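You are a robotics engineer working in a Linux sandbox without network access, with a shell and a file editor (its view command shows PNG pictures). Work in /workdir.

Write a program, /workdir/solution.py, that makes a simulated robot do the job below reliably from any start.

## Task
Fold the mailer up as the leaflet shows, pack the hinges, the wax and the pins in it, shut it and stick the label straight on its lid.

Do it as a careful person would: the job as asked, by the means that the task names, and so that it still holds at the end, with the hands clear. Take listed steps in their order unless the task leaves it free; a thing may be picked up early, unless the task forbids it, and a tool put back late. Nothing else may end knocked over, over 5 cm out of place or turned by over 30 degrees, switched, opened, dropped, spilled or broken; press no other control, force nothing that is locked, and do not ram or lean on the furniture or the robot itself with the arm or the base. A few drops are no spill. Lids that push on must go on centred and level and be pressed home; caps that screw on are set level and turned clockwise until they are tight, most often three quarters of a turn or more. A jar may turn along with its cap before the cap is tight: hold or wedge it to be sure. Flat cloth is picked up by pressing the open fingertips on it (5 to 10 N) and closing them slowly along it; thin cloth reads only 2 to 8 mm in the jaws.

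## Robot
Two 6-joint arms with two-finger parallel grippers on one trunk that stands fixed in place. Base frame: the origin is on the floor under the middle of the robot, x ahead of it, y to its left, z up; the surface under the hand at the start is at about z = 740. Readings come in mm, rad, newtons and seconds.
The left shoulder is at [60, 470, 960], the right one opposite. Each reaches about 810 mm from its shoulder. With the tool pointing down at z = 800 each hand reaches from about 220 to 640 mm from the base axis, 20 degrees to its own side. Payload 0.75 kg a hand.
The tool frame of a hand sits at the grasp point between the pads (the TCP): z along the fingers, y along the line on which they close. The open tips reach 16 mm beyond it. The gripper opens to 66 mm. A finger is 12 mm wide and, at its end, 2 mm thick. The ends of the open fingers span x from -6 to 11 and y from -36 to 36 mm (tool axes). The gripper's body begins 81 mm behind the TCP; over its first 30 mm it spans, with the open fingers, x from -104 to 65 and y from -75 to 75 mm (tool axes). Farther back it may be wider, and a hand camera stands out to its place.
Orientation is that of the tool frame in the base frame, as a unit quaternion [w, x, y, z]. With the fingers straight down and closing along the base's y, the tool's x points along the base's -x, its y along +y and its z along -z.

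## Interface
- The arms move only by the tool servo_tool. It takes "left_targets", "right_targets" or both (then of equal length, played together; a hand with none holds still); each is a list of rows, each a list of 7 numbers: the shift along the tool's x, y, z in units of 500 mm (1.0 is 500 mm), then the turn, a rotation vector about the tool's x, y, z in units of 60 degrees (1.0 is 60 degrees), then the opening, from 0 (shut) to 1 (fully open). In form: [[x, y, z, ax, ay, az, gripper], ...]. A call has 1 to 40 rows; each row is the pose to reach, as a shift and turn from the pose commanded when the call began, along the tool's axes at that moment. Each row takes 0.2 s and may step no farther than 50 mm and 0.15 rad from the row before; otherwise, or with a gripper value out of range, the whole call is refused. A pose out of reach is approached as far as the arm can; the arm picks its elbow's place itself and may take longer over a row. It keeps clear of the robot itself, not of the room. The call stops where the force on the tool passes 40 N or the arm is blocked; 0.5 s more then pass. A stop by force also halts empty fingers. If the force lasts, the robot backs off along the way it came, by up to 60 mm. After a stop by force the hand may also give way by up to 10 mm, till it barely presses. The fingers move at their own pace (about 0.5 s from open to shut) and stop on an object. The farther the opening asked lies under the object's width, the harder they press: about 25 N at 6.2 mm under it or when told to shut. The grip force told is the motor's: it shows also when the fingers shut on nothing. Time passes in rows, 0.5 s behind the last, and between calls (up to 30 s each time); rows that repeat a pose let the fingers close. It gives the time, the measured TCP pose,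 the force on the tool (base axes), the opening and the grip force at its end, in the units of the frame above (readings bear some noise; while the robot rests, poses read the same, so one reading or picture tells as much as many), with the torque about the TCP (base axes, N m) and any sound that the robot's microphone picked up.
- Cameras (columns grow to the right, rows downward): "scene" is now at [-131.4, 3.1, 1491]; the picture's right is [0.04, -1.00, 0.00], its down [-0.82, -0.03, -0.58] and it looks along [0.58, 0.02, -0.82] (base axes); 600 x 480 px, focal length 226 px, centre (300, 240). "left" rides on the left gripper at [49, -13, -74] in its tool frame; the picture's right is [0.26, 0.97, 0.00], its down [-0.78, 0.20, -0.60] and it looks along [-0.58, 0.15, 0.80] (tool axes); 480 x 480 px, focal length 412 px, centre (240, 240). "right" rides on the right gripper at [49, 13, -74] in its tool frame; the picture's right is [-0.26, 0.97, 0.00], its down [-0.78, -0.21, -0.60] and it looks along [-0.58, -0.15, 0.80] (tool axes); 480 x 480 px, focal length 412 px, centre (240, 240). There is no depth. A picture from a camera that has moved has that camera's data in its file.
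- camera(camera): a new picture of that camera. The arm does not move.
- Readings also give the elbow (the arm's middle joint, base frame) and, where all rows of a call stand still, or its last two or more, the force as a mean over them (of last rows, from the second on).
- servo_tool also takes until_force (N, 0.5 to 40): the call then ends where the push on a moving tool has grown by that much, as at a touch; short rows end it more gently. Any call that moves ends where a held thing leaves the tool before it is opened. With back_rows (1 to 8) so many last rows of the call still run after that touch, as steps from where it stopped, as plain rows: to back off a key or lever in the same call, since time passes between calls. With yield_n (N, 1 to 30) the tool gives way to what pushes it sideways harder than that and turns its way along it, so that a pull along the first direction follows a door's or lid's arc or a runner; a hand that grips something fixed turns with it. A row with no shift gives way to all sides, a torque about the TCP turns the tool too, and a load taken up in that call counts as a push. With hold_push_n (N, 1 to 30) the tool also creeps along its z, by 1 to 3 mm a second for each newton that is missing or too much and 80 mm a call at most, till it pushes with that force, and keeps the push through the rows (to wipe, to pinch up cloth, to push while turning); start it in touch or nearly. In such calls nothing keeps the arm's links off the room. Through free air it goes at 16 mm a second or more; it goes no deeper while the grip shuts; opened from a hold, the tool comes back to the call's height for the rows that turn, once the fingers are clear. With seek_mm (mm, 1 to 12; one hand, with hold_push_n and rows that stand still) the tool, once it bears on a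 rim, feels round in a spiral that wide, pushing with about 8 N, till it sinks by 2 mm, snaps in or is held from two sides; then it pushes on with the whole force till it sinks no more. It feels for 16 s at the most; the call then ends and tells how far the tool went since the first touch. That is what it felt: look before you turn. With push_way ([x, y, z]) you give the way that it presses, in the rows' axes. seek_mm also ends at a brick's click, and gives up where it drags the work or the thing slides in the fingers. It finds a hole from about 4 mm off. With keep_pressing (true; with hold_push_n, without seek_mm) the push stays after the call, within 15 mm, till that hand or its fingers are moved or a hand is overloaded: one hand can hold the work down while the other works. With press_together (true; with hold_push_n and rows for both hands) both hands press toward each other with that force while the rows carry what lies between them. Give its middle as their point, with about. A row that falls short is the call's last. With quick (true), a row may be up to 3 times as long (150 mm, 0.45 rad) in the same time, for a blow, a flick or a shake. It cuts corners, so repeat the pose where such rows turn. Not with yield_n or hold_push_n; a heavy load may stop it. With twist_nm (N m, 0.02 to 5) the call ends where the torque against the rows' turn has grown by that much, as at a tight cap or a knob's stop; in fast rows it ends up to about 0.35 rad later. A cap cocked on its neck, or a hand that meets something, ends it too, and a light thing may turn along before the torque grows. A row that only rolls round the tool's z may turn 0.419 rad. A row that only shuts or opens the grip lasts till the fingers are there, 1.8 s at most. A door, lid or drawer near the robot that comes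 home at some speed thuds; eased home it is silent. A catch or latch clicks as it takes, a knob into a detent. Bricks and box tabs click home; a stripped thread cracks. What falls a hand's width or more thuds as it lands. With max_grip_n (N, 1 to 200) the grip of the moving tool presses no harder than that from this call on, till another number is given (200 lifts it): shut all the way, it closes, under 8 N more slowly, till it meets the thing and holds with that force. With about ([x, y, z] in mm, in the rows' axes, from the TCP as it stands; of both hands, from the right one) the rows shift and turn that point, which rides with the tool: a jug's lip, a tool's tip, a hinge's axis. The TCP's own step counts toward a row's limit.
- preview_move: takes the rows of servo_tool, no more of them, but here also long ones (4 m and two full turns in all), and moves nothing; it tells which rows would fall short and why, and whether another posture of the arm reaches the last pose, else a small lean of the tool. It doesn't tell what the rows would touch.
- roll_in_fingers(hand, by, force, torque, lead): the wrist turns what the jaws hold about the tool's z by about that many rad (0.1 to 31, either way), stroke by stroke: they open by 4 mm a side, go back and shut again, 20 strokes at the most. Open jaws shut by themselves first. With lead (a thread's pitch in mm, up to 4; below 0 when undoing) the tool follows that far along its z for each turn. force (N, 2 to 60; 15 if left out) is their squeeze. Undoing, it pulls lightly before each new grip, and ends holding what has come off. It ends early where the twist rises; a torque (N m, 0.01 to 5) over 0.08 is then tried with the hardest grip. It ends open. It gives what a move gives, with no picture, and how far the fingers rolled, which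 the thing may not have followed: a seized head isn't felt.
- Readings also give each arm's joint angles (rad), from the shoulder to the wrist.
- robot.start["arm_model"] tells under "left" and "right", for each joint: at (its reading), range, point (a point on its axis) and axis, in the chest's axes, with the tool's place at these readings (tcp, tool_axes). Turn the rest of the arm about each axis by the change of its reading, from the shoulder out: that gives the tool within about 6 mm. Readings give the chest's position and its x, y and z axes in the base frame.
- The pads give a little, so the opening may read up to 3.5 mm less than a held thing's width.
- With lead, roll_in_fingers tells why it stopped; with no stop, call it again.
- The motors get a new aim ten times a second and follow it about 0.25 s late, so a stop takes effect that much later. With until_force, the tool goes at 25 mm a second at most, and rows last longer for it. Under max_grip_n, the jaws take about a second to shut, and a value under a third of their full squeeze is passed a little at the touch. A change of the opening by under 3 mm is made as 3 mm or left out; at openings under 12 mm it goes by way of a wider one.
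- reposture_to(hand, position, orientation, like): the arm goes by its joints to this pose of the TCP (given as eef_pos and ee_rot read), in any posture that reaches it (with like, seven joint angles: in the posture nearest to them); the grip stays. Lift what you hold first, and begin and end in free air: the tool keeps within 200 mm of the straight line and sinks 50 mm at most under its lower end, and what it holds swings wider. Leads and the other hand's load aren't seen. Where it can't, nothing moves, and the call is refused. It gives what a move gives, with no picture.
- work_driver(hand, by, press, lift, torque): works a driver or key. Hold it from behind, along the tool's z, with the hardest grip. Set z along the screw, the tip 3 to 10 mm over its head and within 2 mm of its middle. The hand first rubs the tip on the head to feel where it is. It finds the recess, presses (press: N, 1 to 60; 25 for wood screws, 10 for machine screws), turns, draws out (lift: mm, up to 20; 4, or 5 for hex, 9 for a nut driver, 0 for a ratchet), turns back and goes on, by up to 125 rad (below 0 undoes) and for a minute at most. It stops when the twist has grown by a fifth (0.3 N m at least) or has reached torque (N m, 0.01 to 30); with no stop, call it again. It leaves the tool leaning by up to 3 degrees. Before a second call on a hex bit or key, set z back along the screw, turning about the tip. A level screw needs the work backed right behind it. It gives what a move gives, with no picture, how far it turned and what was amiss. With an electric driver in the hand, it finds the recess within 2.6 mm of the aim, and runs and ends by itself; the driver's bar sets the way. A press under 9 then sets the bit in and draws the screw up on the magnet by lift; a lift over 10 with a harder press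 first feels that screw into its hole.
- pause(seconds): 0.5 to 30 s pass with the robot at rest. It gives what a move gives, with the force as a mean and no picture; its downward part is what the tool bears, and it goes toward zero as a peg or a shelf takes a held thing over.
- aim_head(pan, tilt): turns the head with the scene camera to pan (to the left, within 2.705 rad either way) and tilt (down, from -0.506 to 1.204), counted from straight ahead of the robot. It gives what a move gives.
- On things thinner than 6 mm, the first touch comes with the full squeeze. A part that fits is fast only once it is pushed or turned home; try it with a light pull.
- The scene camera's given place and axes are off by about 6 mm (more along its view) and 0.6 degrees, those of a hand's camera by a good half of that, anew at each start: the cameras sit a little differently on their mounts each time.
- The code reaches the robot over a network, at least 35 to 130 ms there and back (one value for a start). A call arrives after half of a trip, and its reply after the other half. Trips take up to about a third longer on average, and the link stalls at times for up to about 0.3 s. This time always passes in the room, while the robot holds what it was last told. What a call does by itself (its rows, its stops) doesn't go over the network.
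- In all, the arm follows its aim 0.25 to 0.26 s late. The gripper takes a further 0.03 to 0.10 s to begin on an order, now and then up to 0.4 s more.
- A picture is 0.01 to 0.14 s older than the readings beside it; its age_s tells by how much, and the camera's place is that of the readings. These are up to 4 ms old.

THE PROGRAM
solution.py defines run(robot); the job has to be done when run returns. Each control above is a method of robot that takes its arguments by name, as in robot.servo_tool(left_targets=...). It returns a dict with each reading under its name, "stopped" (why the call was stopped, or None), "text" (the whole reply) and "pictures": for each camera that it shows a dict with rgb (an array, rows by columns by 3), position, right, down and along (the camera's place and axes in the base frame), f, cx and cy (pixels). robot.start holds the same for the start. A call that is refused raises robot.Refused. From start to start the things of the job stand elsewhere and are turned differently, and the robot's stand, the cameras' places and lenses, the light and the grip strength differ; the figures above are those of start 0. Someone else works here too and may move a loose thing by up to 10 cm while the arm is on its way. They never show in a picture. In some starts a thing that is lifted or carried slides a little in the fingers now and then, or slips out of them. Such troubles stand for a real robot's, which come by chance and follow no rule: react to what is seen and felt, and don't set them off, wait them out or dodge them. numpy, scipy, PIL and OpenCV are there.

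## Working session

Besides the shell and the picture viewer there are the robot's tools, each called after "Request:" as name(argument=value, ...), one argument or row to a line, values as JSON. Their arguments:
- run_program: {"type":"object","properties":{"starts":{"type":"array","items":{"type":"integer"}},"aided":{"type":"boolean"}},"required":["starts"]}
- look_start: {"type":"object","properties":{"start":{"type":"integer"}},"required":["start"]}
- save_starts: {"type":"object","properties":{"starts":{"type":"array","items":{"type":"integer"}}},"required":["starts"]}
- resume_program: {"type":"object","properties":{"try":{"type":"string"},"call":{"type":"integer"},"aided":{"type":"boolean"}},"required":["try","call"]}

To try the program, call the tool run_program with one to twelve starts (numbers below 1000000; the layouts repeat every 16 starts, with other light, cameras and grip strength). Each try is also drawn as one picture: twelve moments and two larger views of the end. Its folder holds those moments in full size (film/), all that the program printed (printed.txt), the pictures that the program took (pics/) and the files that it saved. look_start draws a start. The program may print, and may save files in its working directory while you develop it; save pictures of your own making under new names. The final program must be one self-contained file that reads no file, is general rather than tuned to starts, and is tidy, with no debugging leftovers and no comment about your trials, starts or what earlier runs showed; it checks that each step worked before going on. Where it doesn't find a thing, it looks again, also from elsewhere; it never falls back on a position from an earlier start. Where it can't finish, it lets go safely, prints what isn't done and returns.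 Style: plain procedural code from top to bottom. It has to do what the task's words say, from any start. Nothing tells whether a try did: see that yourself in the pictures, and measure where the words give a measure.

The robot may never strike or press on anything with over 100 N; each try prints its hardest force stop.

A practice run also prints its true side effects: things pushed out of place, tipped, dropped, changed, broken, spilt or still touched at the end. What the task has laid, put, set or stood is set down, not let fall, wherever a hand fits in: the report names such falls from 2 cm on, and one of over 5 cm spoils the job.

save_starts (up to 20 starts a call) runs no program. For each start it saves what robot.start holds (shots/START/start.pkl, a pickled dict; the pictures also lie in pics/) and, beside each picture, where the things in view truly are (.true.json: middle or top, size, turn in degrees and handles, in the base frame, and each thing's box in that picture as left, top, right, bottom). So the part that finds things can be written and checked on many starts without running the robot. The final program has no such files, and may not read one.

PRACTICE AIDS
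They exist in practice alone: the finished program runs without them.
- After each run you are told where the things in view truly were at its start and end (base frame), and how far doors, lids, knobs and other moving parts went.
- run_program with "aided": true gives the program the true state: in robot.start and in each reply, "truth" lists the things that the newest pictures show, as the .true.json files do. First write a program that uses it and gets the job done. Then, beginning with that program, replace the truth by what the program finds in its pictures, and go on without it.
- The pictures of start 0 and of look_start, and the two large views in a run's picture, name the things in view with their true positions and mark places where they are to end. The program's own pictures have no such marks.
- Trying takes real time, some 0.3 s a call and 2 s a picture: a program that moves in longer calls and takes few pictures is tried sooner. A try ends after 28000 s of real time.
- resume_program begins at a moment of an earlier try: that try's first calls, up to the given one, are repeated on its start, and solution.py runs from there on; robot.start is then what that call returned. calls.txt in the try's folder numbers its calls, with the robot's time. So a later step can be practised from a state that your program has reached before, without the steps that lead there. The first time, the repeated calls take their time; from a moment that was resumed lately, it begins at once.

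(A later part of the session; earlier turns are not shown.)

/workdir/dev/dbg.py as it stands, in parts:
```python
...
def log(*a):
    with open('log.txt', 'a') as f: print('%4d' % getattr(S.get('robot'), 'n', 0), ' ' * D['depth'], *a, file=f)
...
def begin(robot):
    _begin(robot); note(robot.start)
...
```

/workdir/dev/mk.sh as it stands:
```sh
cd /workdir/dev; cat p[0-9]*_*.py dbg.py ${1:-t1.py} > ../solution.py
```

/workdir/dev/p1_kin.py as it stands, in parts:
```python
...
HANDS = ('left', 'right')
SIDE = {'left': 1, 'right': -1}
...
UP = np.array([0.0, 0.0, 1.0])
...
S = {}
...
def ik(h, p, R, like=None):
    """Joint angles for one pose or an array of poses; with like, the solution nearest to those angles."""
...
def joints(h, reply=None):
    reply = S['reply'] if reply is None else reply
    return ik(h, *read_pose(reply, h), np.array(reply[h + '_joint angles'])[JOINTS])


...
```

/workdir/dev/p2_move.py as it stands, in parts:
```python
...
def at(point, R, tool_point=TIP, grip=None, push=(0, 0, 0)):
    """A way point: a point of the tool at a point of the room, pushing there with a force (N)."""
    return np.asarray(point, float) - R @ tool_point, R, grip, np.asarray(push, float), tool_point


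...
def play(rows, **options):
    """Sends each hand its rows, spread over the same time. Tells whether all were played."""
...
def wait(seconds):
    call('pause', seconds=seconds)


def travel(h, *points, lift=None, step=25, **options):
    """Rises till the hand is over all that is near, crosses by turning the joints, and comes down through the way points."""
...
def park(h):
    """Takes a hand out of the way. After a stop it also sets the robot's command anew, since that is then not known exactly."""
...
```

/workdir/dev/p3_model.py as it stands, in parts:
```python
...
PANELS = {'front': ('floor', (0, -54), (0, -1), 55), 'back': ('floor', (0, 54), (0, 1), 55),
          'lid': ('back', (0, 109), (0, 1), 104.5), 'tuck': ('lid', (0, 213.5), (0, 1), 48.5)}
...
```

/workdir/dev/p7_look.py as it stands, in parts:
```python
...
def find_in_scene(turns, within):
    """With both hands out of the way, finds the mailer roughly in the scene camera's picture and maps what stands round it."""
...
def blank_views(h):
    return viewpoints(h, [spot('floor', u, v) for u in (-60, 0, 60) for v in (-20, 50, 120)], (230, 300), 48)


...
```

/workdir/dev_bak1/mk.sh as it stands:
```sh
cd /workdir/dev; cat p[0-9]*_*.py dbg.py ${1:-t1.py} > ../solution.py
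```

Request:
run_program(
  starts=[7,0,2,13,4,9],
  aided=true,
)

```text
start 7: the program ran to its end; ended at 1951 s after 669 calls; force stops 8, the hardest at 46 N; side effects: none; picture: runs/101_start7/film.png
truly, at the start (base frame, mm): mailer middle [365.0, 29.0, 741.0], turned -107.0 degrees; hinges middle [320.0, 397.0, 753.0], turned -41.0 degrees; mailer inside top [369.0, 28.0, 743.0], turned -107.0 degrees; wax middle [482.0, 465.0, 750.0], turned -83.0 degrees; pins middle [619.0, 186.0, 752.0], turned 80.0 degrees; label middle [417.0, -301.0, 815.0], turned -75.0 degrees; mailer left inner wall middle [420.0, 207.0, 741.0], turned to 0.0 degrees (shut 90.0, open 0.0); mailer left wall top middle [411.0, 179.0, 741.0], turned to 0.0 degrees (shut 90.0, open 0.0); mailer left front ear middle [324.0, 166.0, 741.0], turned to -0.0 degrees (shut 90.0, open 0.0); mailer left outer wall middle [402.0, 149.0, 741.0], turned to -0.0 degrees (shut 90.0, open 0.0); mailer right front ear middle [253.0, -61.0, 741.0], turned to -0.0 degrees (shut 90.0, open 0.0); mailer right outer wall middle [327.0, -92.0, 741.0], turned to -0.0 degrees (shut 90.0, open 0.0); mailer front wall middle [287.0, 53.0, 741.0], turned to 0.0 degrees (shut 90.0, open 0.0); mailer right wall top middle [318.0, -121.0, 741.0], turned to 0.0 degrees (shut 90.0, open 0.0); mailer left back ear middle [477.0, 118.0, 741.0], turned to 0.0 degrees (shut 90.0, open 0.0); mailer right inner wall middle [309.0, -150.0, 741.0], turned to 0.0 degrees (shut 90.0, open 0.0)
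truly, at the end (base frame, mm): mailer middle [386.0, 60.0, 742.0], turned -6.0 degrees; hinges middle [526.0, 581.0, 753.0], turned 1.0 degrees; mailer inside top [386.0, 64.0, 743.0], turned -6.0 degrees; wax middle [398.0, 571.0, 750.0], turned -179.0 degrees; pins middle [619.0, 186.0, 752.0], turned 80.0 degrees; label middle [417.0, -301.0, 815.0], turned -75.0 degrees; mailer tuck flap middle [408.0, 284.0, 779.0], turned to 48.6 degrees (shut 90.0, open 0.0); mailer left lid wing middle [295.0, 231.0, 751.0], turned to 0.4 degrees (shut 90.0, open 0.0); label feeder middle [464.0, -288.0, 777.0], turned -75.0 degrees; mailer lid middle [402.0, 220.0, 751.0], turned to 7.9 degrees (shut 90.0, open 0.0)
truly, parts that move: mailer left inner wall turns from 90 (shut) to 0 (open) degrees: 0 at the start, 0 to 41.7 on the way, 19.8 at the end; mailer left wall top turns from 90 (shut) to 0 (open) degrees: 0 at the start, -0.2 to 5.7 on the way, 0.6 at the end; mailer left front ear turns from 90 (shut) to 0 (open) degrees: -0 at the start, -1.3 to -0 on the way, -1.1 at the end; mailer left outer wall turns from 90 (shut) to 0 (open) degrees: -0 at the start, -0.2 to 0.1 on the way, 0 at the end; mailer right front ear turns from 90 (shut) to 0 (open) degrees: -0 at the start, -1.3 to -0 on the way, -1 at the end; mailer right outer wall turns from 90 (shut) to 0 (open) degrees: -0 at the start, -0.1 to 0.2 on the way, 0 at the end; mailer front wall turns from 90 (shut) to 0 (open) degrees: 0 at the start, 0 to 40.9 on the way, 16.3 at the end; mailer right wall top turns from 90 (shut) to 0 (open) degrees: 0 at the start, -0.4 to 9.5 on the way, 0.5 at the end
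Not done, from this step on: the back wall does not stand

start 0: the program ran to its end; ended at 2210 s after 760 calls; force stops 14, the hardest at 46 N; side effects: none; picture: runs/101_start0/film.png
truly, at the start (base frame, mm): mailer middle [345.0, 48.0, 741.0], turned -8.0 degrees; hinges middle [341.0, 455.0, 753.0], turned 104.0 degrees; mailer inside top [345.0, 52.0, 743.0], turned -8.0 degrees; wax middle [566.0, 404.0, 750.0], turned 119.0 degrees; pins middle [239.0, 336.0, 752.0], turned 27.0 degrees; label middle [502.0, -200.0, 815.0], turned -127.0 degrees; mailer front wall middle [333.0, -33.0, 741.0], turned to 0.0 degrees (shut 90.0, open 0.0); mailer left front ear middle [216.0, -14.0, 741.0], turned to -0.0 degrees (shut 90.0, open 0.0); mailer left outer wall middle [220.0, 66.0, 741.0], turned to -0.0 degrees (shut 90.0, open 0.0); mailer tuck flap middle [380.0, 283.0, 741.0], turned to -0.0 degrees (shut 90.0, open 0.0); mailer right front ear middle [450.0, -49.0, 741.0], turned to -0.0 degrees (shut 90.0, open 0.0); mailer back wall middle [357.0, 128.0, 741.0], turned to -0.0 degrees (shut 90.0, open 0.0); mailer left back ear middle [239.0, 144.0, 741.0], turned to 0.0 degrees (shut 90.0, open 0.0); mailer right outer wall middle [469.0, 29.0, 741.0], turned to -0.0 degrees (shut 90.0, open 0.0); mailer lid middle [368.0, 207.0, 741.0], turned to -0.0 degrees (shut 90.0, open 0.0); mailer left lid wing middle [263.0, 224.0, 741.0], turned to 0.0 degrees (shut 90.0, open 0.0)
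truly, at the end (base frame, mm): mailer middle [503.0, 105.0, 741.0], turned -47.0 degrees; hinges middle [396.0, 623.0, 753.0], turned -180.0 degrees; mailer inside top [506.0, 108.0, 743.0], turned -47.0 degrees; wax middle [521.0, 628.0, 750.0], turned 0.0 degrees; pins middle [281.0, 623.0, 752.0], turned -15.0 degrees; label middle [502.0, -200.0, 815.0], turned -127.0 degrees; mailer left inner wall middle [376.0, 242.0, 749.0], turned to 15.7 degrees (shut 90.0, open 0.0); mailer left lid wing middle [504.0, 253.0, 832.0], turned to 0.2 degrees (shut 90.0, open 0.0)
truly, parts that move: mailer front wall turns from 90 (shut) to 0 (open) degrees: 0 at the start, 0 to 78.6 on the way, 47.3 at the end; mailer left front ear turns from 90 (shut) to 0 (open) degrees: -0 at the start, -0.2 to 0.1 on the way, -0.2 at the end; mailer left outer wall turns from 90 (shut) to 0 (open) degrees: -0 at the start, -1.6 to 0.2 on the way, 0.1 at the end; mailer tuck flap turns from 90 (shut) to 0 (open) degrees: -0 at the start, -0 to 44.4 on the way, 13.2 at the end; mailer right front ear turns from 90 (shut) to 0 (open) degrees: -0 at the start, -1.4 to 0.5 on the way, -0.4 at the end; mailer back wall turns from 90 (shut) to 0 (open) degrees: -0 at the start, -0.3 to 158.9 on the way, 81.5 at the end; mailer left back ear turns from 90 (shut) to 0 (open) degrees: 0 at the start, -72.1 to 0.1 on the way, -40.3 at the end; mailer right outer wall turns from 90 (shut) to 0 (open) degrees: -0 at the start, -0.1 to 0.8 on the way, 0.8 at the end
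Not done, from this step on: the front wall does not stand

start 2: the program ran to its end; ended at 1406 s after 468 calls; force stops 2, the hardest at 50 N; side effects: none; picture: runs/101_start2/film.png
truly, at the start (base frame, mm): mailer middle [393.0, 126.0, 741.0], turned -75.0 degrees; hinges middle [579.0, 580.0, 753.0], turned -132.0 degrees; mailer inside top [397.0, 127.0, 743.0], turned -75.0 degrees; wax middle [558.0, 397.0, 750.0], turned 50.0 degrees; pins middle [452.0, 448.0, 752.0], turned 141.0 degrees; label middle [493.0, -284.0, 815.0], turned -55.0 degrees; mailer right front ear middle [347.0, -9.0, 741.0], turned to -0.0 degrees (shut 90.0, open 0.0); mailer front wall middle [315.0, 105.0, 741.0], turned to 0.0 degrees (shut 90.0, open 0.0); mailer right outer wall middle [426.0, 4.0, 741.0], turned to -0.0 degrees (shut 90.0, open 0.0); mailer right wall top middle [434.0, -25.0, 741.0], turned to 0.0 degrees (shut 90.0, open 0.0); mailer right inner wall middle [442.0, -55.0, 741.0], turned to 0.0 degrees (shut 90.0, open 0.0); mailer right back ear middle [501.0, 32.0, 741.0], turned to 0.0 degrees (shut 90.0, open 0.0); mailer left front ear middle [285.0, 220.0, 741.0], turned to -0.0 degrees (shut 90.0, open 0.0); mailer back wall middle [472.0, 147.0, 741.0], turned to -0.0 degrees (shut 90.0, open 0.0); mailer left inner wall middle [344.0, 307.0, 741.0], turned to 0.0 degrees (shut 90.0, open 0.0); mailer left wall top middle [352.0, 277.0, 741.0], turned to 0.0 degrees (shut 90.0, open 0.0)
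truly, at the end (base frame, mm): mailer middle [401.0, 83.0, 741.0], turned 2.0 degrees; hinges middle [579.0, 580.0, 753.0], turned -132.0 degrees; mailer inside top [401.0, 87.0, 743.0], turned 2.0 degrees; wax middle [506.0, 642.0, 750.0], turned 1.0 degrees; pins middle [404.0, 642.0, 752.0], turned 180.0 degrees; label middle [493.0, -284.0, 815.0], turned -55.0 degrees; mailer tuck flap middle [394.0, 306.0, 789.0], turned to 50.2 degrees (shut 90.0, open 0.0); mailer left lid wing middle [289.0, 241.0, 757.0], turned to 0.9 degrees (shut 90.0, open 0.0); mailer lid middle [396.0, 244.0, 756.0], turned to 8.7 degrees (shut 90.0, open 0.0)
truly, parts that move: mailer right front ear turns from 90 (shut) to 0 (open) degrees: -0 at the start, -0 to -0 on the way, -0 at the end; mailer front wall turns from 90 (shut) to 0 (open) degrees: 0 at the start, 0 to 40.9 on the way, 19 at the end; mailer right outer wall turns from 90 (shut) to 0 (open) degrees: -0 at the start, -0.1 to 0.1 on the way, 0.1 at the end; mailer right wall top turns from 90 (shut) to 0 (open) degrees: 0 at the start, 0 to 10.1 on the way, 0 at the end; mailer right inner wall turns from 90 (shut) to 0 (open) degrees: 0 at the start, -0.1 to 36.3 on the way, 14.6 at the end; mailer right back ear turns from 90 (shut) to 0 (open) degrees: 0 at the start, 0 to 0.2 on the way, 0.2 at the end; mailer left front ear turns from 90 (shut) to 0 (open) degrees: -0 at the start, -0.2 to -0 on the way, -0.2 at the end; mailer back wall turns from 90 (shut) to 0 (open) degrees: -0 at the start, -0 to 7.1 on the way, 3.6 at the end
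Not done, from this step on: the back wall does not stand

start 13: the program ran to its end; ended at 1140 s after 408 calls; force stops 0; side effects: none; picture: runs/101_start13/film.png
truly, at the start (base frame, mm): mailer middle [341.0, 107.0, 741.0], turned -65.0 degrees; hinges middle [354.0, 450.0, 753.0], turned 46.0 degrees; mailer inside top [345.0, 109.0, 743.0], turned -65.0 degrees; wax middle [355.0, 365.0, 750.0], turned 8.0 degrees; pins middle [569.0, 394.0, 752.0], turned -27.0 degrees; label middle [341.0, -252.0, 815.0], turned -78.0 degrees; mailer right front ear middle [318.0, -34.0, 741.0], turned to -0.0 degrees (shut 90.0, open 0.0); mailer front wall middle [267.0, 73.0, 741.0], turned to 0.0 degrees (shut 90.0, open 0.0); mailer right outer wall middle [394.0, -7.0, 741.0], turned to -0.0 degrees (shut 90.0, open 0.0); mailer right wall top middle [407.0, -35.0, 741.0], turned to 0.0 degrees (shut 90.0, open 0.0); mailer right inner wall middle [419.0, -63.0, 741.0], turned to 0.0 degrees (shut 90.0, open 0.0); mailer left back ear middle [364.0, 248.0, 741.0], turned to 0.0 degrees (shut 90.0, open 0.0); mailer left inner wall middle [263.0, 277.0, 741.0], turned to 0.0 degrees (shut 90.0, open 0.0); mailer left wall top middle [275.0, 250.0, 741.0], turned to 0.0 degrees (shut 90.0, open 0.0); mailer left lid wing middle [444.0, 272.0, 741.0], turned to 0.0 degrees (shut 90.0, open 0.0); mailer left outer wall middle [288.0, 222.0, 741.0], turned to -0.0 degrees (shut 90.0, open 0.0)
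truly, at the end (base frame, mm): mailer middle [396.0, 44.0, 741.0], turned -31.0 degrees; hinges middle [401.0, 640.0, 753.0], turned 0.0 degrees; mailer inside top [398.0, 47.0, 743.0], turned -31.0 degrees; wax middle [529.0, 642.0, 750.0], turned 0.0 degrees; pins middle [288.0, 661.0, 752.0], turned -179.0 degrees; label middle [341.0, -252.0, 815.0], turned -78.0 degrees; mailer left lid wing middle [355.0, 184.0, 834.0], turned to 0.8 degrees (shut 90.0, open 0.0); label feeder middle [388.0, -242.0, 777.0], turned -78.0 degrees; mailer tuck flap middle [471.0, 170.0, 892.0], turned to 19.4 degrees (shut 90.0, open 0.0); cubby divider middle [380.0, -759.0, 778.0], turned 0.0 degrees
truly, parts that move: mailer right front ear turns from 90 (shut) to 0 (open) degrees: -0 at the start, -1.4 to 1.2 on the way, 0.3 at the end; mailer front wall turns from 90 (shut) to 0 (open) degrees: 0 at the start, -0.2 to 41.7 on the way, 19.4 at the end; mailer right outer wall turns from 90 (shut) to 0 (open) degrees: -0 at the start, -0.1 to 0.5 on the way, -0 at the end; mailer right wall top turns from 90 (shut) to 0 (open) degrees: 0 at the start, 0 to 7.5 on the way, 0.4 at the end; mailer right inner wall turns from 90 (shut) to 0 (open) degrees: 0 at the start, 0 to 41.6 on the way, 19.3 at the end; mailer left back ear turns from 90 (shut) to 0 (open) degrees: 0 at the start, -53.2 to 1.3 on the way, -27.3 at the end; mailer left inner wall turns from 90 (shut) to 0 (open) degrees: 0 at the start, -0.1 to 38.2 on the way, 17.5 at the end; mailer left wall top turns from 90 (shut) to 0 (open) degrees: 0 at the start, 0 to 5.8 on the way, 0.6 at the end
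Not done, from this step on: no hand can slide the mailer on

start 4: the program ran to its end; ended at 214 s after 98 calls; force stops 0; side effects: none; picture: runs/101_start4/film.png
truly, at the start (base frame, mm): mailer middle [399.0, -9.0, 741.0], turned -4.0 degrees; hinges middle [354.0, 420.0, 753.0], turned -125.0 degrees; mailer inside top [400.0, -5.0, 743.0], turned -4.0 degrees; wax middle [537.0, 420.0, 750.0], turned 21.0 degrees; pins middle [606.0, 245.0, 752.0], turned -73.0 degrees; label middle [392.0, -232.0, 815.0], turned -113.0 degrees; mailer front wall middle [394.0, -90.0, 741.0], turned to 0.0 degrees (shut 90.0, open 0.0); mailer left front ear middle [276.0, -81.0, 741.0], turned to -0.0 degrees (shut 90.0, open 0.0); mailer left outer wall middle [274.0, 0.0, 741.0], turned to -0.0 degrees (shut 90.0, open 0.0); mailer left wall top middle [243.0, 2.0, 741.0], turned to 0.0 degrees (shut 90.0, open 0.0); mailer back wall middle [405.0, 73.0, 741.0], turned to -0.0 degrees (shut 90.0, open 0.0); mailer left back ear middle [287.0, 79.0, 741.0], turned to 0.0 degrees (shut 90.0, open 0.0); mailer left inner wall middle [213.0, 4.0, 741.0], turned to 0.0 degrees (shut 90.0, open 0.0); mailer right front ear middle [512.0, -97.0, 741.0], turned to -0.0 degrees (shut 90.0, open 0.0); mailer right outer wall middle [525.0, -18.0, 741.0], turned to -0.0 degrees (shut 90.0, open 0.0); label feeder middle [436.0, -251.0, 777.0], turned -113.0 degrees
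truly, at the end (base frame, mm): mailer middle [399.0, -9.0, 741.0], turned -4.0 degrees; hinges middle [354.0, 420.0, 753.0], turned -125.0 degrees; mailer inside top [400.0, -5.0, 743.0], turned -4.0 degrees; wax middle [537.0, 420.0, 750.0], turned 21.0 degrees; pins middle [606.0, 245.0, 752.0], turned -73.0 degrees; label middle [392.0, -232.0, 815.0], turned -113.0 degrees; label feeder middle [436.0, -251.0, 777.0], turned -113.0 degrees
truly, parts that move: mailer front wall turns from 90 (shut) to 0 (open) degrees: 0 at the start, 0 to 0 on the way, 0 at the end; mailer left front ear turns from 90 (shut) to 0 (open) degrees: -0 at the start, -0 to -0 on the way, -0 at the end; mailer left outer wall turns from 90 (shut) to 0 (open) degrees: -0 at the start, -0 to -0 on the way, -0 at the end; mailer left wall top turns from 90 (shut) to 0 (open) degrees: 0 at the start, 0 to 0 on the way, 0 at the end; mailer back wall turns from 90 (shut) to 0 (open) degrees: -0 at the start, -0 to -0 on the way, -0 at the end; mailer left back ear turns from 90 (shut) to 0 (open) degrees: 0 at the start, 0 to 0 on the way, 0 at the end; mailer left inner wall turns from 90 (shut) to 0 (open) degrees: 0 at the start, 0 to 0 on the way, 0 at the end; mailer right front ear turns from 90 (shut) to 0 (open) degrees: -0 at the start, -0 to -0 on the way, -0 at the end
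Not done, from this step on: the wax cannot be found

start 9: the program ran to its end; ended at 2195 s after 750 calls; force stops 13, the hardest at 56 N; side effects: none; picture: runs/101_start9/film.png
truly, at the start (base frame, mm): mailer middle [417.0, 105.0, 741.0], turned 42.0 degrees; hinges middle [267.0, 508.0, 753.0], turned 62.0 degrees; mailer inside top [415.0, 108.0, 743.0], turned 42.0 degrees; wax middle [584.0, 463.0, 750.0], turned -83.0 degrees; pins middle [488.0, 398.0, 752.0], turned 18.0 degrees; label middle [400.0, -210.0, 815.0], turned -74.0 degrees; mailer left outer wall middle [324.0, 20.0, 741.0], turned to -0.0 degrees (shut 90.0, open 0.0); mailer left wall top middle [302.0, -1.0, 741.0], turned to 0.0 degrees (shut 90.0, open 0.0); mailer left back ear middle [276.0, 84.0, 741.0], turned to 0.0 degrees (shut 90.0, open 0.0); mailer left inner wall middle [279.0, -21.0, 741.0], turned to 0.0 degrees (shut 90.0, open 0.0); mailer left front ear middle [384.0, -34.0, 741.0], turned to -0.0 degrees (shut 90.0, open 0.0); mailer left lid wing middle [229.0, 153.0, 741.0], turned to 0.0 degrees (shut 90.0, open 0.0); mailer back wall middle [362.0, 165.0, 741.0], turned to -0.0 degrees (shut 90.0, open 0.0); mailer front wall middle [472.0, 45.0, 741.0], turned to 0.0 degrees (shut 90.0, open 0.0); mailer lid middle [309.0, 224.0, 741.0], turned to -0.0 degrees (shut 90.0, open 0.0); mailer right lid wing middle [387.0, 297.0, 741.0], turned to 0.0 degrees (shut 90.0, open 0.0)
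truly, at the end (base frame, mm): mailer middle [476.0, 114.0, 741.0], turned -56.0 degrees; hinges middle [267.0, 508.0, 753.0], turned 62.0 degrees; mailer inside top [479.0, 116.0, 743.0], turned -56.0 degrees; wax middle [547.0, 521.0, 750.0], turned -111.0 degrees; pins middle [399.0, 636.0, 752.0], turned 0.0 degrees; label middle [400.0, -210.0, 815.0], turned -74.0 degrees; cubby divider middle [380.0, -709.0, 778.0], turned 0.0 degrees; mailer left inner wall middle [371.0, 268.0, 746.0], turned to 9.2 degrees (shut 90.0, open 0.0); mailer left lid wing middle [506.0, 264.0, 834.0], turned to 0.6 degrees (shut 90.0, open 0.0); cubby divider middle [380.0, -751.0, 778.0], turned 0.0 degrees; mailer left wall top middle [387.0, 243.0, 742.0], turned to -0.0 degrees (shut 90.0, open 0.0); divider block middle [380.0, -730.0, 751.0], turned -90.0 degrees; mailer left back ear middle [465.0, 250.0, 764.0], turned to -5.8 degrees (shut 90.0, open 0.0)
truly, parts that move: mailer left outer wall turns from 90 (shut) to 0 (open) degrees: -0 at the start, -1.1 to 0.7 on the way, 0.1 at the end; mailer left wall top turns from 90 (shut) to 0 (open) degrees: 0 at the start, -4.1 to 5 on the way, -0 at the end; mailer left back ear turns from 90 (shut) to 0 (open) degrees: 0 at the start, -17.5 to 0.2 on the way, -5.8 at the end; mailer left inner wall turns from 90 (shut) to 0 (open) degrees: 0 at the start, 0 to 40.3 on the way, 9.2 at the end; mailer left front ear turns from 90 (shut) to 0 (open) degrees: -0 at the start, -0.6 to -0 on the way, -0.6 at the end; mailer left lid wing turns from 90 (shut) to 0 (open) degrees: 0 at the start, 0 to 0.6 on the way, 0.6 at the end; mailer back wall turns from 90 (shut) to 0 (open) degrees: -0 at the start, -1.1 to 141.5 on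 the way, 63.4 at the end; mailer front wall turns from 90 (shut) to 0 (open) degrees: 0 at the start, 0 to 78 on the way, 49.1 at the end
Not done, from this step on: the front wall does not stand
```

```bash
cd /workdir/runs; for d in 101_start7 101_start2; do echo == $d; grep -v 'item ' $d/log.txt | sed 's/the force on the tool passed its limit at//; s/(the readings are from after the stop); the commanded pose is now the measured one//' | cut -c1-170 | grep -v ' X ' | head -130; done
```

```text
== 101_start7
   0  CALIBRATE left t=0
  34  cal 0.59 [14, 0] [ 1.5 -0.  -0.1 -4.3 -0.  -1.2] [-2.4  0.1 -1.9] [-3.6 -1.7 -2.6]
  34  CLEAR_TABLE t=74
  37    item? wax 2.5
  39    item? wax 2.7
  41    item? wax 2.9
  45    item? wax 2.6
  47    item? wax 2.7
  49    item? wax inf
  51    item? wax 6.8
  57    item? hinges 2.6
  67   shift wax 0.06 0.31 [402. 576. 764.]
  77    grip l 35.4 9.8
  89    item? wax 2.8
  91    item? wax 2.7
  93    item? wax 2.8
  97    item? wax 2.6
  99    item? wax 2.6
 101    item? wax 2.6
 103    item? wax 29.3
 105    item? wax 11.2
 107    item? wax 2.6
 109    item? wax inf
 111    item? wax 14.8
 113    item? wax 2.5
 117   shift hinges 0.58 0.00 [526. 584. 770.]
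 124    grip l 43.6 10.1
 137    item? hinges 2.7
 139    item? hinges 2.8
 141    item? hinges 2.8
 145    item? hinges 2.7
 147    item? hinges 2.7
 149    item? hinges 2.8
 151    item? hinges 3.1
 153    item? hinges 2.9
 155    item? hinges 2.9
 157    item? hinges inf
 159    item? hinges inf
 161    item? hinges 23.4
 180  CALIBRATE right t=286
 215  cal 0.58 [0, 0, 14, 0] [ 0.3  1.  -0.1 -0.6 -1.3  1.1] [-2.5  1.1  0.9] [-2.1 -2.4  2.7]
 218  label [ 419.3 -298.1  -74.3] (array([2.3, 2.9]), np.float64(0.7)) 11
 223  seen l [ 0.3  2.8 -0.2] [0.9, 0.9] (365 29 -107)  
 223  PINCH_UP ['tuck', 'front', 'inner-', 'inner+'] t=381
 223   by right 0.46
 244  seen l [0.1 2.7 0.2] [0.8, 0.9] (372 43 -109)  
 244  PINCH_UP ['tuck', 'front', 'inner-', 'inner+'] t=425
 244   by left 0.61
 252   ! stopped in row 2 (left hand):  40 N  []
 252  BACK_OUT t=444
 262  seen l [ 0.2  2.6 -0.1] [0.9, 0.9] (373 42 -109) front:20 
 262  PINCH_UP ['tuck', 'inner-', 'inner+'] t=462
 262   by right 0.64
 271   ! stopped in row 12 (right hand):  40 N  []
 271  BACK_OUT t=481
 281  seen l [ 0.8  1.8 -0.1] [0.8, 1.0] (374 46 -109) front:20 i+:9 
 281  PINCH_UP ['tuck', 'inner-', 'inner+'] t=501
 281   by right 0.69
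 290   ! stopped in row 11 (right hand):  40 N  []
 290  BACK_OUT t=518
 299  seen l [ 0.4  2.1 -0.3] [0.9, 0.9] (378 53 -109) front:20 i+:10 
 299  PINCH_UP ['tuck', 'inner-', 'inner+'] t=537
 299   by right 0.79
 310   ! stopped in row 2 (right hand):  42 N  []
 310  BACK_OUT t=564
 320  seen l [ 0.5  1.7 -0.2] [0.9, 0.9] (378 55 -109) front:20 i+:27 
 320  PINCH_UP ['tuck', 'inner-'] t=586
 323   route 19 [440. -15.  30.]
 323   slide ('left', 1, 2) 10/19 [365.    0.  -37.5]
 329     end [-13.6   3.8  -0.2] [ 1.   1.8 -3.3] [ -6.9  -4.1 -16. ] [9.0, 5.2, 24.7]
 334   seen l [ 2.1  2.9 -0. ] [0.8, 0.8] (325 -10 -47) front:20 i+:27 
 337   route 11 [440. -15.  30.]
 337   slide ('left', 1, 3) 11/11 [440. -15.  30.]
 344     end [-7.8  7.  -0.4] [ 2.4  1.1 -2.4] [ -8.   -0.6 -16. ] [13.2, -0.7, 22.4]
 349   UNSEEN l [ 47. -15.  17.] [] (309 12 -11) front:20 i+:27 
 356   seen l [1.2 2.7 0. ] [0.7, 0.7] (309 12 -11) front:20 i+?27 
 359   route 10 [440. -15.  30.]
 359   slide ('left', -1, 3) 3/10 [350.    0.  -22.5]
 365   ! stopped in row 6 (left hand):  40 N  []
 365   BACK_OUT t=713
 374   seen l [ 0.5  2.9 -0.4] [0.9, 0.9] (317 11 -12) front:20 i+:27 
 377   route 10 [440. -15.  30.]
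 377   slide ('right', -1, 1) 3/10 [350.    0.  -22.5]
 384     end [ 10.6 -24.5  -0.9] [-2.5  0.8 -2.1] [  1.4  -7.9 -16. ] [2.8, 10.4, 18.1]
 389   seen r [1.  2.8 0. ] [0.9, 0.8] (365 -21 -26) front:16 i+:26 
 392   route 8 [440. -15.  30.]
 392   slide ('left', 1, 4) 7/8 [440.  -15.   22.5]
 398   ! None ["left hand out of reach, approached as far as the arm can: row 15 (row 15: the arm would meet the robot's body; short by 3.0 mm and 0.017 rad)"]
 398     end [0. 0. 0.] [0. 0. 0.] [0. 0. 0.] [5.4, 10.0, 25.2]
 403   seen l [0.4 3.1 0.1] [1.0, 0.8] (395 -49 10) front:16 i+:26 
 403   by left 0.56
 409   ! stopped in row 5 (left hand):  41 N  []
 409  BACK_OUT t=817
 418  seen r [1.3 2.8 0.9] [0.9, 0.9] (401 -56 8) front:16 i+:26 
 418  PINCH_UP ['tuck', 'inner-'] t=833
 418   by left 0.59
 430   ! stopped in row 1 (left hand):  46 N  []
 430  BACK_OUT t=857
 440  seen r [ 1.7  3.3 -0. ] [0.9, 0.9] (401 -59 9) front:16 tuck:22 i+:26 
 440  PINCH_UP ['inner-'] t=875
 442   route 3 [440. -30.  30.]
 442   slide ('left', 1, 3) 3/3 [440. -30.  30.]
 448     end [-7.5  6.7 -0.5] [ 2.5  0.6 -3.3] [ -5.7   5.6 -16. ] [9.4, -10.9, 21.3]
 453   seen l [0.8 2.7 0. ] [0.9, 0.9] (403 -27 20) front:16 tuck:9 i+:26 
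 456   route 3 [440. -15.  30.]
 456   slide ('right', 1, 1) 3/3 [440. -15.  30.]
 462     end [-9.6  7.8 -2.1] [-0.3 -1.3  3.3] [ 3.6 -1.7 -8. ] [-12.5, 0.4, 21.2]
 467   seen r [0.8 2.6 0.1] [0.9, 0.9] (435 -10 30) front:16 tuck?9 i+:26 
 470   route 1 [440. -15.  30.]
 470   slide ('right', 0, 0) 2/2 [440. -15.  30.]
 477     end [-2.  -2.8 -1.3] [-1.2 -1.   0.7] [ 1.9 -3.5 -8. ] [-1.3, 8.2, 12.6]
 482   seen r [1.2 2.2 0.7] [0.9, 0.8] (441 -23 30) front:16 tuck:9 i+:26 
 482   by right 0.49
 491   ! stopped in row 2 (right hand):  46 N  []
 491  BACK_OUT t=982
 501  seen r [0.8 3.2 0.1] [0.9, 1.0] (443 -21 31) front:16 tuck:9 i-:20 i+?26 
 501  PINCH_UP ['tuck'] t=1000
 501   by left 0.34
 519  seen r [1.4 3.4 0.3] [0.8, 0.9] (441 -19 31) front:16 tuck:26 i-:20 i+:26 
 519  FOLD_BACK ['back'] t=1034
 522   route 6 [365.   60.   -7.5]
 522   slide ('left', -1, 4) 6/6 [365.   60.   -7.5]
 528     end [9.  5.5 1.3] [-0.7 -1.2  4.2] [ 2.3 -3.3 -8. ] [-7.7, 9.6, 20.9]
 533   seen l [ 0.7  2.6 -0.1] [0.9, 0.9] (428 39 11) front:16 tuck:26 i-:20 i+:26 
 536   route 5 [365.   60.   -7.5]
 536   slide ('left', -1, 3) 5/5 [365.   60.   -7.5]
 541     end [ 2.6  3.8 -2. ] [ 1.2 -1.  -0.9] [  4.6   3.3 -11.2] [-14.4, -0.3, 29.6]
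 546   seen l [-0.5  3.2  0.2] [1.0, 0.7] (382 63 -4) front:16 tuck:20 i-:20 i+:26 
 546   by left 0.59
 561   stroke 1N l e [-4 -2 -8] F [-6  4  1] g 0 0 (383 65 -4) front:16 tuck:20 i-?20 i+:26
== 101_start2
   0  CALIBRATE left t=0
  35  cal 0.38 [13, 0] [-0.  -0.  -0.   1.7  2.   2.3] [-0.3 -0.3 -0.4] [-0.8 -1.7  1.1]
  35  CLEAR_TABLE t=71
  52   shift pins 0.24 0.26 [402. 640. 768.]
  59    grip l 39.5 11.1
  74   shift wax 0.00 0.00 [506. 640. 764.]
  84    grip l 35.4 10.3
  99  seen l [-10.1  -3.9  -0.5] [1.0, 0.9] (393 126 -75)  
 101  route 12 [380.  -45.    7.5]
 101  slide ('left', 1, 4) 11/12 [395. -30.   0.]
 107    end [-3.7  1.6  0.2] [ 0.6  1.4 -1.9] [ -4.9  -4.7 -13.6] [3.5, 10.6, 26.4]
 112  seen l [-10.2  -2.8  -0.5] [0.9, 0.8] (351 -33 -16)  
 112  CALIBRATE right t=197
 148  cal 0.44 [0, 0, 0, 0, 14, 0] [ 0.1  0.3 -0.1  0.6 -0.3 -3.1] [-2.4 -2.1 -1.4] [-3.9 -2.   3.6]
 151  label [ 490.8 -282.5  -54.7] (array([-2.2,  1.5]), np.float64(0.3)) 8
 155  seen r [-4.1  0.9  0.4] [0.9, 0.9] (351 -33 -16)  
 155  PINCH_UP ['tuck', 'front', 'inner-', 'inner+'] t=294
 155   by right 0.82
 167  seen r [-3.   1.   0.1] [0.8, 0.9] (353 -29 -16) front:20 
 167  PINCH_UP ['tuck', 'inner-', 'inner+'] t=320
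 170   route 8 [425.  -30.   37.5]
 170   slide ('left', 1, 3) 8/8 [425.  -30.   37.5]
 176     end [-15.6   1.4  -0.3] [ 1.8  1.6 -4.3] [ -7.8  -1.6 -16. ] [8.7, 0.5, 16.9]
 181   seen l [-5.8  0.6 -0.4] [0.9, 0.7] (365 -39 21) front:20 
 181   by left 0.45
 196  seen r [-3.5  1.3  0.5] [0.9, 0.8] (365 -41 20) front:20 tuck:22 
 196  PINCH_UP ['inner-', 'inner+'] t=391
 199   route 5 [425.  -30.   37.5]
 199   slide ('left', 1, 3) 5/5 [425.  -30.   37.5]
 204     end [-14.2  -1.9  -1.6] [ 1.3  0.6 -2.8] [ -7.3  -3.2 -16. ] [9.2, 0.8, 12.5]
 209   seen l [-6.6 -0.  -0. ] [0.9, 0.7] (387 -43 30) front:20 tuck:23 
 212   route 3 [425.  -30.   37.5]
 212   slide ('right', 1, 1) 3/3 [425.  -30.   37.5]
 218     end [ 8.8 -3.  -1.5] [-0.3 -2.2  1.1] [ 4.   0.5 -8. ] [-7.0, -4.0, 11.1]
 223   seen r [-4.7  1.5  0.3] [0.9, 0.9] (434 -26 42) front:20 tuck:23 
 223   by right 0.33
 241  seen r [-4.9  1.3  0.8] [0.9, 0.8] (443 -16 42) front:20 tuck:23 
 241  PINCH_UP ['inner-', 'inner+'] t=482
 241   by right 0.49
 255  seen r [-5.6  0.5  0.2] [0.9, 0.9] (444 -10 44) front:20 tuck:23 i-:16 
 255  PINCH_UP ['inner+'] t=511
 258   route 15 [440.  90. 150.]
 258   slide ('right', 1, 2) 11/15 [440.  75. 120.]
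 261     end [ 8.8 -6.1 -1. ] [-0.7 -1.1 -0.1] [ 4.   0.6 -8. ] [-8.3, -5.0, 9.7]
 266   seen r [-4.6  0.3  0.1] [0.9, 0.9] (467 66 116) front:19 tuck:23 i-:15 
 266   by left 0.51
 281  seen l [-6.9 -0.2 -0.2] [0.9, 0.9] (469 64 116) front:19 tuck:23 i-:15 i+:16 
 281  FOLD_BACK ['back'] t=579
 284   route 18 [395.  75. -15.]
 284   slide ('left', -1, 2) 13/18 [425.   75.   22.5]
 290     end [ 6.7  4.  -0.6] [ 0.1 -0.7  0.5] [ 2.7 -2.9 -8. ] [-9.3, 7.1, 13.4]
 295   seen l [-6.5 -0.2 -0.6] [0.9, 0.8] (431 80 23) front:19 tuck:23 i-:15 i+:15 
 298   route 4 [380.  75.   0.]
 298   slide ('left', -1, 4) 4/4 [380.  75.   0.]
 302   ! stopped in row 4 (left hand):  50 N  []
 302   BACK_OUT t=642
 312   seen l [-7.  -1.1  0.1] [0.9, 0.9] (434 81 22) front:19 tuck:23 i-:15 i+?15 
 315   route 4 [380.  75.   0.]
 315   slide ('left', -1, 3) 4/4 [380.  75.   0.]
 321     end [-10.3   7.9  -1.7] [ 1.6  0.6 -3. ] [ -8.   0. -16.] [8.6, 0.0, 14.7]
 326   seen l [-6.3 -0.5 -0.2] [0.9, 0.8] (394 85 6) front:19 tuck:18 i-:15 i+:15 
 326   by left 0.70
 341   stroke 1N l e [ -3   1 -10] F [-5  4  1] g 0 17 (395 86 6) front:19 back:5 tuck:18 i-?15 i+?15
 345   stroke 9N l e [-14   0 -15] F [-3  2  4] g 0 17 (397 84 4) front:19 back:4 lid:12 tuck:27 i-?15 i+?15
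 356  seen l [-5.6 -0.   0. ] [0.9, 0.9] (396 83 4) front:19 back:4 lid:11 tuck:52 i-:15 i+:15 
 356  FOLD_BACK ['back'] t=795
 356   by left 0.74
 371   stroke 1N l e [ -3   1 -10] F [-4  3  0] g 0 17 (398 86 5) front:19 back:7 lid:12 tuck:52 i-?15 i+?15
 375   stroke 9N l e [-15   0 -17] F [-3  3  4] g 0 17 (399 85 4) front:19 back:4 lid:10 tuck:52 i-?15 i+?15
 386  seen l [-6.7 -0.8 -0.2] [0.8, 0.9] (398 84 4) front:19 back:4 lid:10 tuck:51 i-:15 i+?15 
 386  FOLD_BACK ['back'] t=884
 389   route 1 [380.  75.   0.]
 389   by left 0.74
 401   stroke 1N l e [ -3   1 -10] F [-5  4  0] g 0 16 (399 87 4) front:19 back:7 lid:10 tuck:52 i-?15 i+?15
 405   stroke 9N l e [-14  -1 -19] F [-4  2  2] g 0 16 (400 86 3) front:19 lid:10 tuck:54 i-?15 i+?15
 416  seen l [-5.9 -0.8 -0.1] [0.8, 0.9] (400 85 3) front:19 back:4 lid:9 tuck:52 i-:15 i+?15 
 416  FOLD_BACK ['back'] t=979
 419   route 3 [395.  75. -15.]
 419   slide ('left', -1, 3) 3/3 [395.  75. -15.]
 425   ! stopped in row 4 (left hand):  43 N  []
 425   BACK_OUT t=1001
 434   seen l [-6.8 -0.3  0.2] [0.9, 0.9] (400 84 2) front:19 back:4 lid:9 tuck:54 i-:15 i+?15 
 434   by left 0.78
 449   stroke 1N l e [ -3   2 -11] F [-4  3  1] g 0 16 (401 85 2) front:19 back:7 lid:9 tuck:54 i-?15 i+?15
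 453   stroke 9N l e [-15  -2 -17] F [-4  3  2] g 0 16 (402 84 2) front:19 back:4 lid:9 tuck:53 i-?15 i+?15
 457     end [ 1.  -1.7 -0.6] [-0.7 -0.4 -0. ] [  0.   0. -12.] [-0.3, -1.5, 21.9]
 464  seen l [-6.6 -0.5 -0.4] [0.9, 0.9] (401 83 2) front:19 back:4 lid:9 tuck:50 i-:15 i+?15 
 464  BACK_OUT t=1104
 468  END t=1111 (401 83 2) front:19 back:4 lid:9 tuck:50 i-:15 i+?15 ('label', array([  79.1, -370. ,   75. ]), -57, 0)
```

```bash
cd /workdir; cat > dev/lg.sh <<'E'
# lg.sh run from [n]
awk -v a=${2:-0} '$1+0>=a || $1 !~ /^[0-9]+$/' /workdir/runs/$1/log.txt | grep -v -e '  item ' -e ' X ' -e 'BACK_OUT' | sed 's/the force on the tool passed its limit at//; s/(the readings are from after the stop); the commanded pose is now the measured one//; s/stopped in //; s/  */ /g' | cut -c1-${4:-150} | head -${3:-200}
E
sh dev/lg.sh 101_start0 0 | grep -v -e ' end ' -e route | awk 'NR>12' | head -120; echo; sh dev/lg.sh 101_start13 330; sh dev/lg.sh 101_start4 | head -8
```

```text
 166 label [ 500. -196.4 -126.8] (array([-2. , 3.6]), np.float64(0.3)) 4
 171 seen l [-1.6 3. -0.5] [1.0, 0.9] (345 48 -8) 
 171 PINCH_UP ['tuck', 'front', 'inner-', 'inner+'] t=297
 174 slide ('left', 1, 3) 7/7 [440. -30. 30.]
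 185 seen l [-0.3 3.5 -0.1] [1.0, 0.9] (378 -34 20) 
 185 by left 0.41
 194 ! row 2 (left hand): 42 N []
 204 seen r [-1.9 4.3 0.2] [0.9, 0.9] (379 -37 20) tuck:22 
 204 PINCH_UP ['front', 'inner-', 'inner+'] t=373
 207 slide ('left', -1, 4) 6/12 [350. 0. -22.5]
 213 ! row 3 (left hand): 42 N []
 222 UNSEEN l [-46. -21. -18.5] [] (380 -35 20) tuck:22 
 229 seen r [-2. 3.5 -0.2] [1.0, 1.0] (380 -35 20) tuck:22 
 232 slide ('left', -1, 2) 3/12 [365. -15. 0.]
 244 seen l [-0.5 4.4 -0.3] [0.8, 0.8] (377 -32 6) tuck:22 
 247 slide ('left', -1, 3) 10/10 [350. 0. -67.5]
 253 ! row 17 (left hand): 40 N []
 262 UNSEEN l [ -5. 5. -16.5] [] (371 -13 -27) tuck:18 
 269 seen r [-3.1 3.7 0.3] [1.0, 0.8] (371 -13 -27) tuck?18 
 271 slide ('left', -1, 3) 6/6 [350. 0. -67.5]
 277 ! row 9 (left hand): 40 N []
 286 seen l [-2.7 1.9 -0.1] [0.9] (404 -9 -32) tuck:18 
 289 slide ('left', -1, 3) 6/6 [350. 0. -67.5]
 294 ! row 10 (left hand): 40 N []
 303 seen l [-1.3 3.3 0.1] [0.8, 0.9] (401 8 -36) tuck:18 
 306 slide ('left', -1, 3) 5/5 [350. 0. -67.5]
 312 ! row 10 (left hand): 40 N []
 321 seen l [-1.3 3.1 0.5] [1.0, 1.0] (429 11 -42) tuck:18 
 321 by left 0.44
 331 ! row 2 (left hand): 42 N []
 341 seen l [-0.9 3.3 -0.3] [0.9, 0.9] (431 10 -41) tuck:18 i-:19 
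 341 PINCH_UP ['front', 'inner+'] t=691
 344 slide ('left', -1, 3) 9/12 [365. 30. -90.]
 349 ! row 10 (left hand): 40 N []
 358 UNSEEN l [-37. 47. -27.] [] (414 19 -39) tuck:20 i-:19 
 365 seen l [-1. 3.5 -0.2] [0.8, 1.0] (414 19 -39) tuck:20 i-:19 
 368 slide ('left', -1, 3) 6/10 [365. 45. -82.5]
 373 ! row 4 (left hand): 40 N []
 382 UNSEEN l [-31. 51. -17.5] [] (412 22 -41) tuck:22 i-:19 
 389 seen l [-0.6 3.8 -0.1] [0.9, 1.0] (412 22 -41) tuck:22 i-:19 
 392 slide ('left', 0, 0) 2/11 [395. 30. -45.]
 404 seen l [-0.9 3.4 0.4] [0.9, 1.0] (398 29 -42) tuck:22 i-:19 
 407 slide ('right', -1, 1) 8/10 [365. 30. -97.5]
 414 ! None ["right hand out of reach, approached as far as the arm can: row 19 (row 19: the arm would meet the robot's body; short by 11.0 mm and 0.0
 419 seen r [-1.2 2.7 -0. ] [0.8, 0.9] (339 39 -90) tuck:22 i-?19 
 423 slide ('left', -1, 0) 3/3 [ 350. 30. -112.5]
 434 seen l [-0.4 3.2 -0.2] [0.9, 1.0] (351 25 -111) tuck?22 i-:15 
 434 by right 0.33
 445 ! row 2 (right hand): 46 N []
 455 seen l [ 0.5 3.5 -0.3] [0.9, 0.9] (352 28 -111) tuck?22 i-:16 i+:19 
 455 PINCH_UP ['front'] t=943
 455 by left 0.62
 464 ! row 2 (left hand): 43 N []
 474 seen l [ 0.8 2.6 -0.4] [0.9, 0.9] (353 28 -111) front:19 tuck?22 i-:16 i+:19 
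 474 FOLD_BACK ['back'] t=980
 477 slide ('left', 1, 2) 10/13 [365. 90. -37.5]
 488 seen l [0.7 3.3 0.2] [0.9, 0.8] (353 91 -39) front:19 tuck:22 i-:18 i+:19 
 491 slide ('left', 1, 4) 4/4 [365. 90. -15.]
 501 seen l [ 0.8 3.8 -0.2] [0.9, 0.8] (313 94 -29) front:19 tuck:22 i-:18 i+:19 
 504 slide ('left', -1, 3) 2/5 [335. 90. -37.5]
 508 ! row 6 (left hand): 45 N []
 518 seen l [ 0.5 2.6 -0.2] [0.9, 0.8] (313 95 -29) front:19 tuck:22 i-:18 i+:19 
 521 slide ('right', -1, 1) 2/5 [335. 90. -37.5]
 533 seen r [-1.1 3.5 0.3] [0.8, 0.8] (322 76 -34) front:19 tuck?22 i-?18 i+:19 
 536 slide ('left', 1, 3) 5/5 [365. 90. -15.]
 547 seen l [-0.2 3.4 0.1] [0.9, 0.9] (350 118 -22) front:19 tuck:9 i-:18 i+:19 
 550 by left 0.79
 563 stroke 1N l e [ -3 4 -10] F [-5 2 0] g 0 20 (351 120 -22) front:19 back:91 lid:20 tuck:18 i-?18 i+?19
 568 stroke 11N l e [-7 5 -4] F [-12 13 27] g 0 20 (351 120 -22) front:19 back:148 lid:-38 tuck:16 be-:-32 i-?18 be+:-32 i+?19
 580 seen l [ 0.3 1.9 -0.1] [0.8, 0.7] (350 119 -22) front:19 back:90 lid:-39 tuck:13 be-:-40 i-:18 be+?-40 i+?19 
 580 FOLD_FRONT ['front'] t=1252
 583 slide ('left', -1, 1) 2/8 [365. 105. -37.5]
 595 seen l [-0.5 2.2 -0.1] [0.9, 0.8] (361 105 -33) front:16 back:86 lid:-39 tuck:13 be-:-40 i-:18 be+:-40 i+:19 
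 597 slide ('right', -1, 1) 7/7 [455. 60. -75.]
 609 seen r [-0.3 2.7 -0. ] [0.8, 0.9] (401 64 -53) front:17 back:83 lid:-39 tuck:13 be-?-40 i-?18 be+:-40 i+:19 
 612 slide ('left', -1, 0) 4/4 [455. 60. -75.]
 617 ! row 6 (left hand): 44 N []
 626 seen l [-0.1 2.7 -0.3] [0.8, 1.0] (402 63 -53) front:17 back:83 lid:-39 tuck:13 be-:-40 i-:18 be+:-40 i+?19 
 628 slide ('right', -1, 1) 4/4 [455. 60. -75.]
 640 seen r [-1.3 3.1 0.1] [0.8, 0.8] (432 61 -70) front:17 back:82 lid:-39 tuck:13 be-?-40 i-?18 be+:-40 i+:19 
 642 slide ('left', 0, 0) 2/2 [455. 60. -75.]
 654 seen l [-0.6 2.4 0.4] [0.8, 0.9] (454 54 -72) front:17 back:82 lid:-39 tuck:13 be-:-40 i-:18 be+:-40 i+?19 
 654 by right 0.46
 666 stroke 5N r e [ 7 -7 -20] F [ 5 -8 4] g 0 19 (478 62 -59) front:78 back:82 lid:-39 tuck?13 be-:-40 i-:18 be+?-40 i+?19
 675 seen l [-0.2 2.6 -0.3] [0.9, 0.9] (477 63 -58) front:44 back:82 lid:-39 tuck:13 be-:-40 i-:18 be+:-40 i+?19 
 675 FOLD_FRONT ['front'] t=1491
 675 by right 0.54
 686 ! row 20 (right hand): 40 N (the readings are from after the stop) (hand on the other arm); the commanded pose is now the measured one []
 700 seen l [-0.1 2.2 -0. ] [0.9, 0.8] (517 106 -54) front:44 back:81 lid:-39 tuck:13 be-:-40 i-:18 be+:-40 i+?19 
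 700 FOLD_FRONT ['front'] t=1561
 703 slide ('left', -1, 0) 5/5 [455. 75. -75.]
 714 seen l [-0.5 3.3 0.2] [0.9, 0.9] (463 83 -73) front:44 back:81 lid:-39 tuck:13 be-:-40 i-:15 be+:-40 i+?19 
 714 by right 0.46
 727 stroke 5N r e [ 8 -6 -22] F [ 6 -8 2] g 0 20 (487 91 -59) front:78 back:81 lid:-39 tuck?13 be-:-40 i-:16 be+:-40 i+?19
 736 seen l [-1.4 3.4 -0.1] [0.8, 1.0] (485 93 -59) front:46 back:81 lid:-39 tuck:13 be-:-40 i-:16 be+:-40 i+?19 
 736 FOLD_FRONT ['front'] t=1680
 736 by right 0.83
 748 stroke 5N r e [ 10 -9 -23] F [ 5 -12 4] g 0 20 (504 104 -47) front:78 back:82 lid:-39 tuck?13 be-:-40 i-:16 be+:-40 i+?19
 758 seen l [-1.2 3. -0.3] [0.7] (503 105 -47) front:47 back:82 lid:-39 tuck:13 be-:-40 i-:16 be+:-40 i+?19 
 760 END t=1764 (503 105 -47) front:47 back:82 lid:-39 tuck:13 be-:-40 i-:16 be+?-40 i+?19 ('label', array([ 222.4, -208.7, 75. ]), -80, 0)

 330 seen l [-0.1 0.7 -0.4] [0.9, 0.9] (393 121 -17) front:20 tuck:18 i-:18 i+?19 
 333 route 2 [365. 120. -22.5]
 333 slide ('left', 0, 0) 2/2 [365. 120. -22.5]
 339 end [-14.2 -3.9 0.8] [-1.1 2.5 3.7] [ -8. 0.2 -16. ] [8.5, -1.6, 14.8]
 344 seen l [0.3 0.8 0.4] [1.0, 0.9] (351 116 -20) front:20 tuck:18 i-:18 i+:19 
 347 route 1 [365. 120. -22.5]
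 347 by left 0.73
 360 stroke 1N l e [ 2 2 -2] F [-4 3 1] g 0 15 (351 115 -20) front:20 back:93 lid:13 tuck:28 i-?18 i+?19
 365 stroke 13N l e [-1 -1 2] F [-7 9 23] g 0 14 (351 115 -20) front:20 back:146 lid:-35 tuck:24 be-:-25 i-?18 be+:-25 i+?19
 377 seen l [ 0.7 0.7 -0.3] [0.7, 0.6] (351 114 -19) front:20 back:86 lid:-35 tuck:19 be-:-28 i-:18 be+?-28 i+?19 
 377 FOLD_FRONT ['front'] t=834
 380 route 9 [470. 15. -67.5]
 380 slide ('left', 0, 0) 2/9 [365. 90. -22.5]
 387 end [ 3. -0.2 -0.5] [-0.3 -0.3 0.2] [ 2. -3.4 -8. ] [-6.6, 9.8, 17.1]
 392 seen l [-0.7 1.3 -0.2] [0.9, 0.9] (365 90 -21) front:20 back:83 lid:-35 tuck:19 be-:-28 i-?18 be+:-28 i+?19 
 394 route 7 [470. 15. -67.5]
 394 slide ('right', -1, 1) 4/7 [425. 60. -45.]
 401 end [-3.1 -1.1 -1.1] [ 0.1 1.3 -0.3] [-0.8 -3.9 -8. ] [0.4, 4.6, 11.2]
 406 seen r [1.2 1.1 1. ] [0.9, 0.8] (396 44 -31) front:19 back:80 lid:-35 tuck:19 be-:-27 i-:18 be+:-27 i+:19 
 408 route 6 [470. 15. -67.5]
 408 END t=898 (396 44 -31) front:19 back:80 lid:-35 tuck:19 be-:-27 i-:18 be+:-27 i+:19 ('label', array([ 105.3, -282. , 75. ]), -47, 0)
 0 CALIBRATE left t=0
 35 cal 0.49 [9, 0] [ 0.2 0.3 -0.4 0.5 -0.6 5.7] [-1.3 -0.6 0.7] [ 0.6 -1.4 -1.6]
 35 CLEAR_TABLE t=75
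 38 item? wax 3.8
 40 item? wax 11.0
 42 item? wax 8.2
 44 item? wax inf
 46 item? wax inf
```

```bash
cd /workdir/dev; cat > t1.py <<'E'
def run(robot):
    begin(robot); S['box'] = dict({panel: 0.0 for panel in PANELS}, x=400.0, y=0.0, yaw=0.0)
    find_in_scene(180, 400); data = []
    for h in HANDS:
        S['box'].update(x=400., y=60. * SIDE[h])
        p, R, q = blank_views(h)
        for k in range(9):
            travel(h, at(p[k] + 30 * UP, R[k], np.zeros(3), 1))
            data.append((h, 0, ik(h, *S['sent'][h], S['aim'][h]), joints(h), S['way'][h], S['reply'][h + '_force'], S['aim'][h]))
            for j in range(2):
                d = S['dice'].normal(size=6) * 0.04
                play({h: [(S['aim'][h] + d * t, 1.0, np.zeros(3), np.zeros(6)) for t in (0.33, 0.67, 1)]})
                data.append((h, 1, ik(h, *S['sent'][h], S['aim'][h]), joints(h), S['way'][h], S['reply'][h + '_force'], S['aim'][h]))
            if k % 3 == 0:
                wait(1); data.append((h, 2, ik(h, *S['sent'][h], S['aim'][h]), joints(h), S['way'][h], S['reply'][h + '_force'], S['aim'][h]))
        park(h)
    pickle.dump(data, open('fr.pkl', 'wb'))
E
sh mk.sh
```

```text
(no output)
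```

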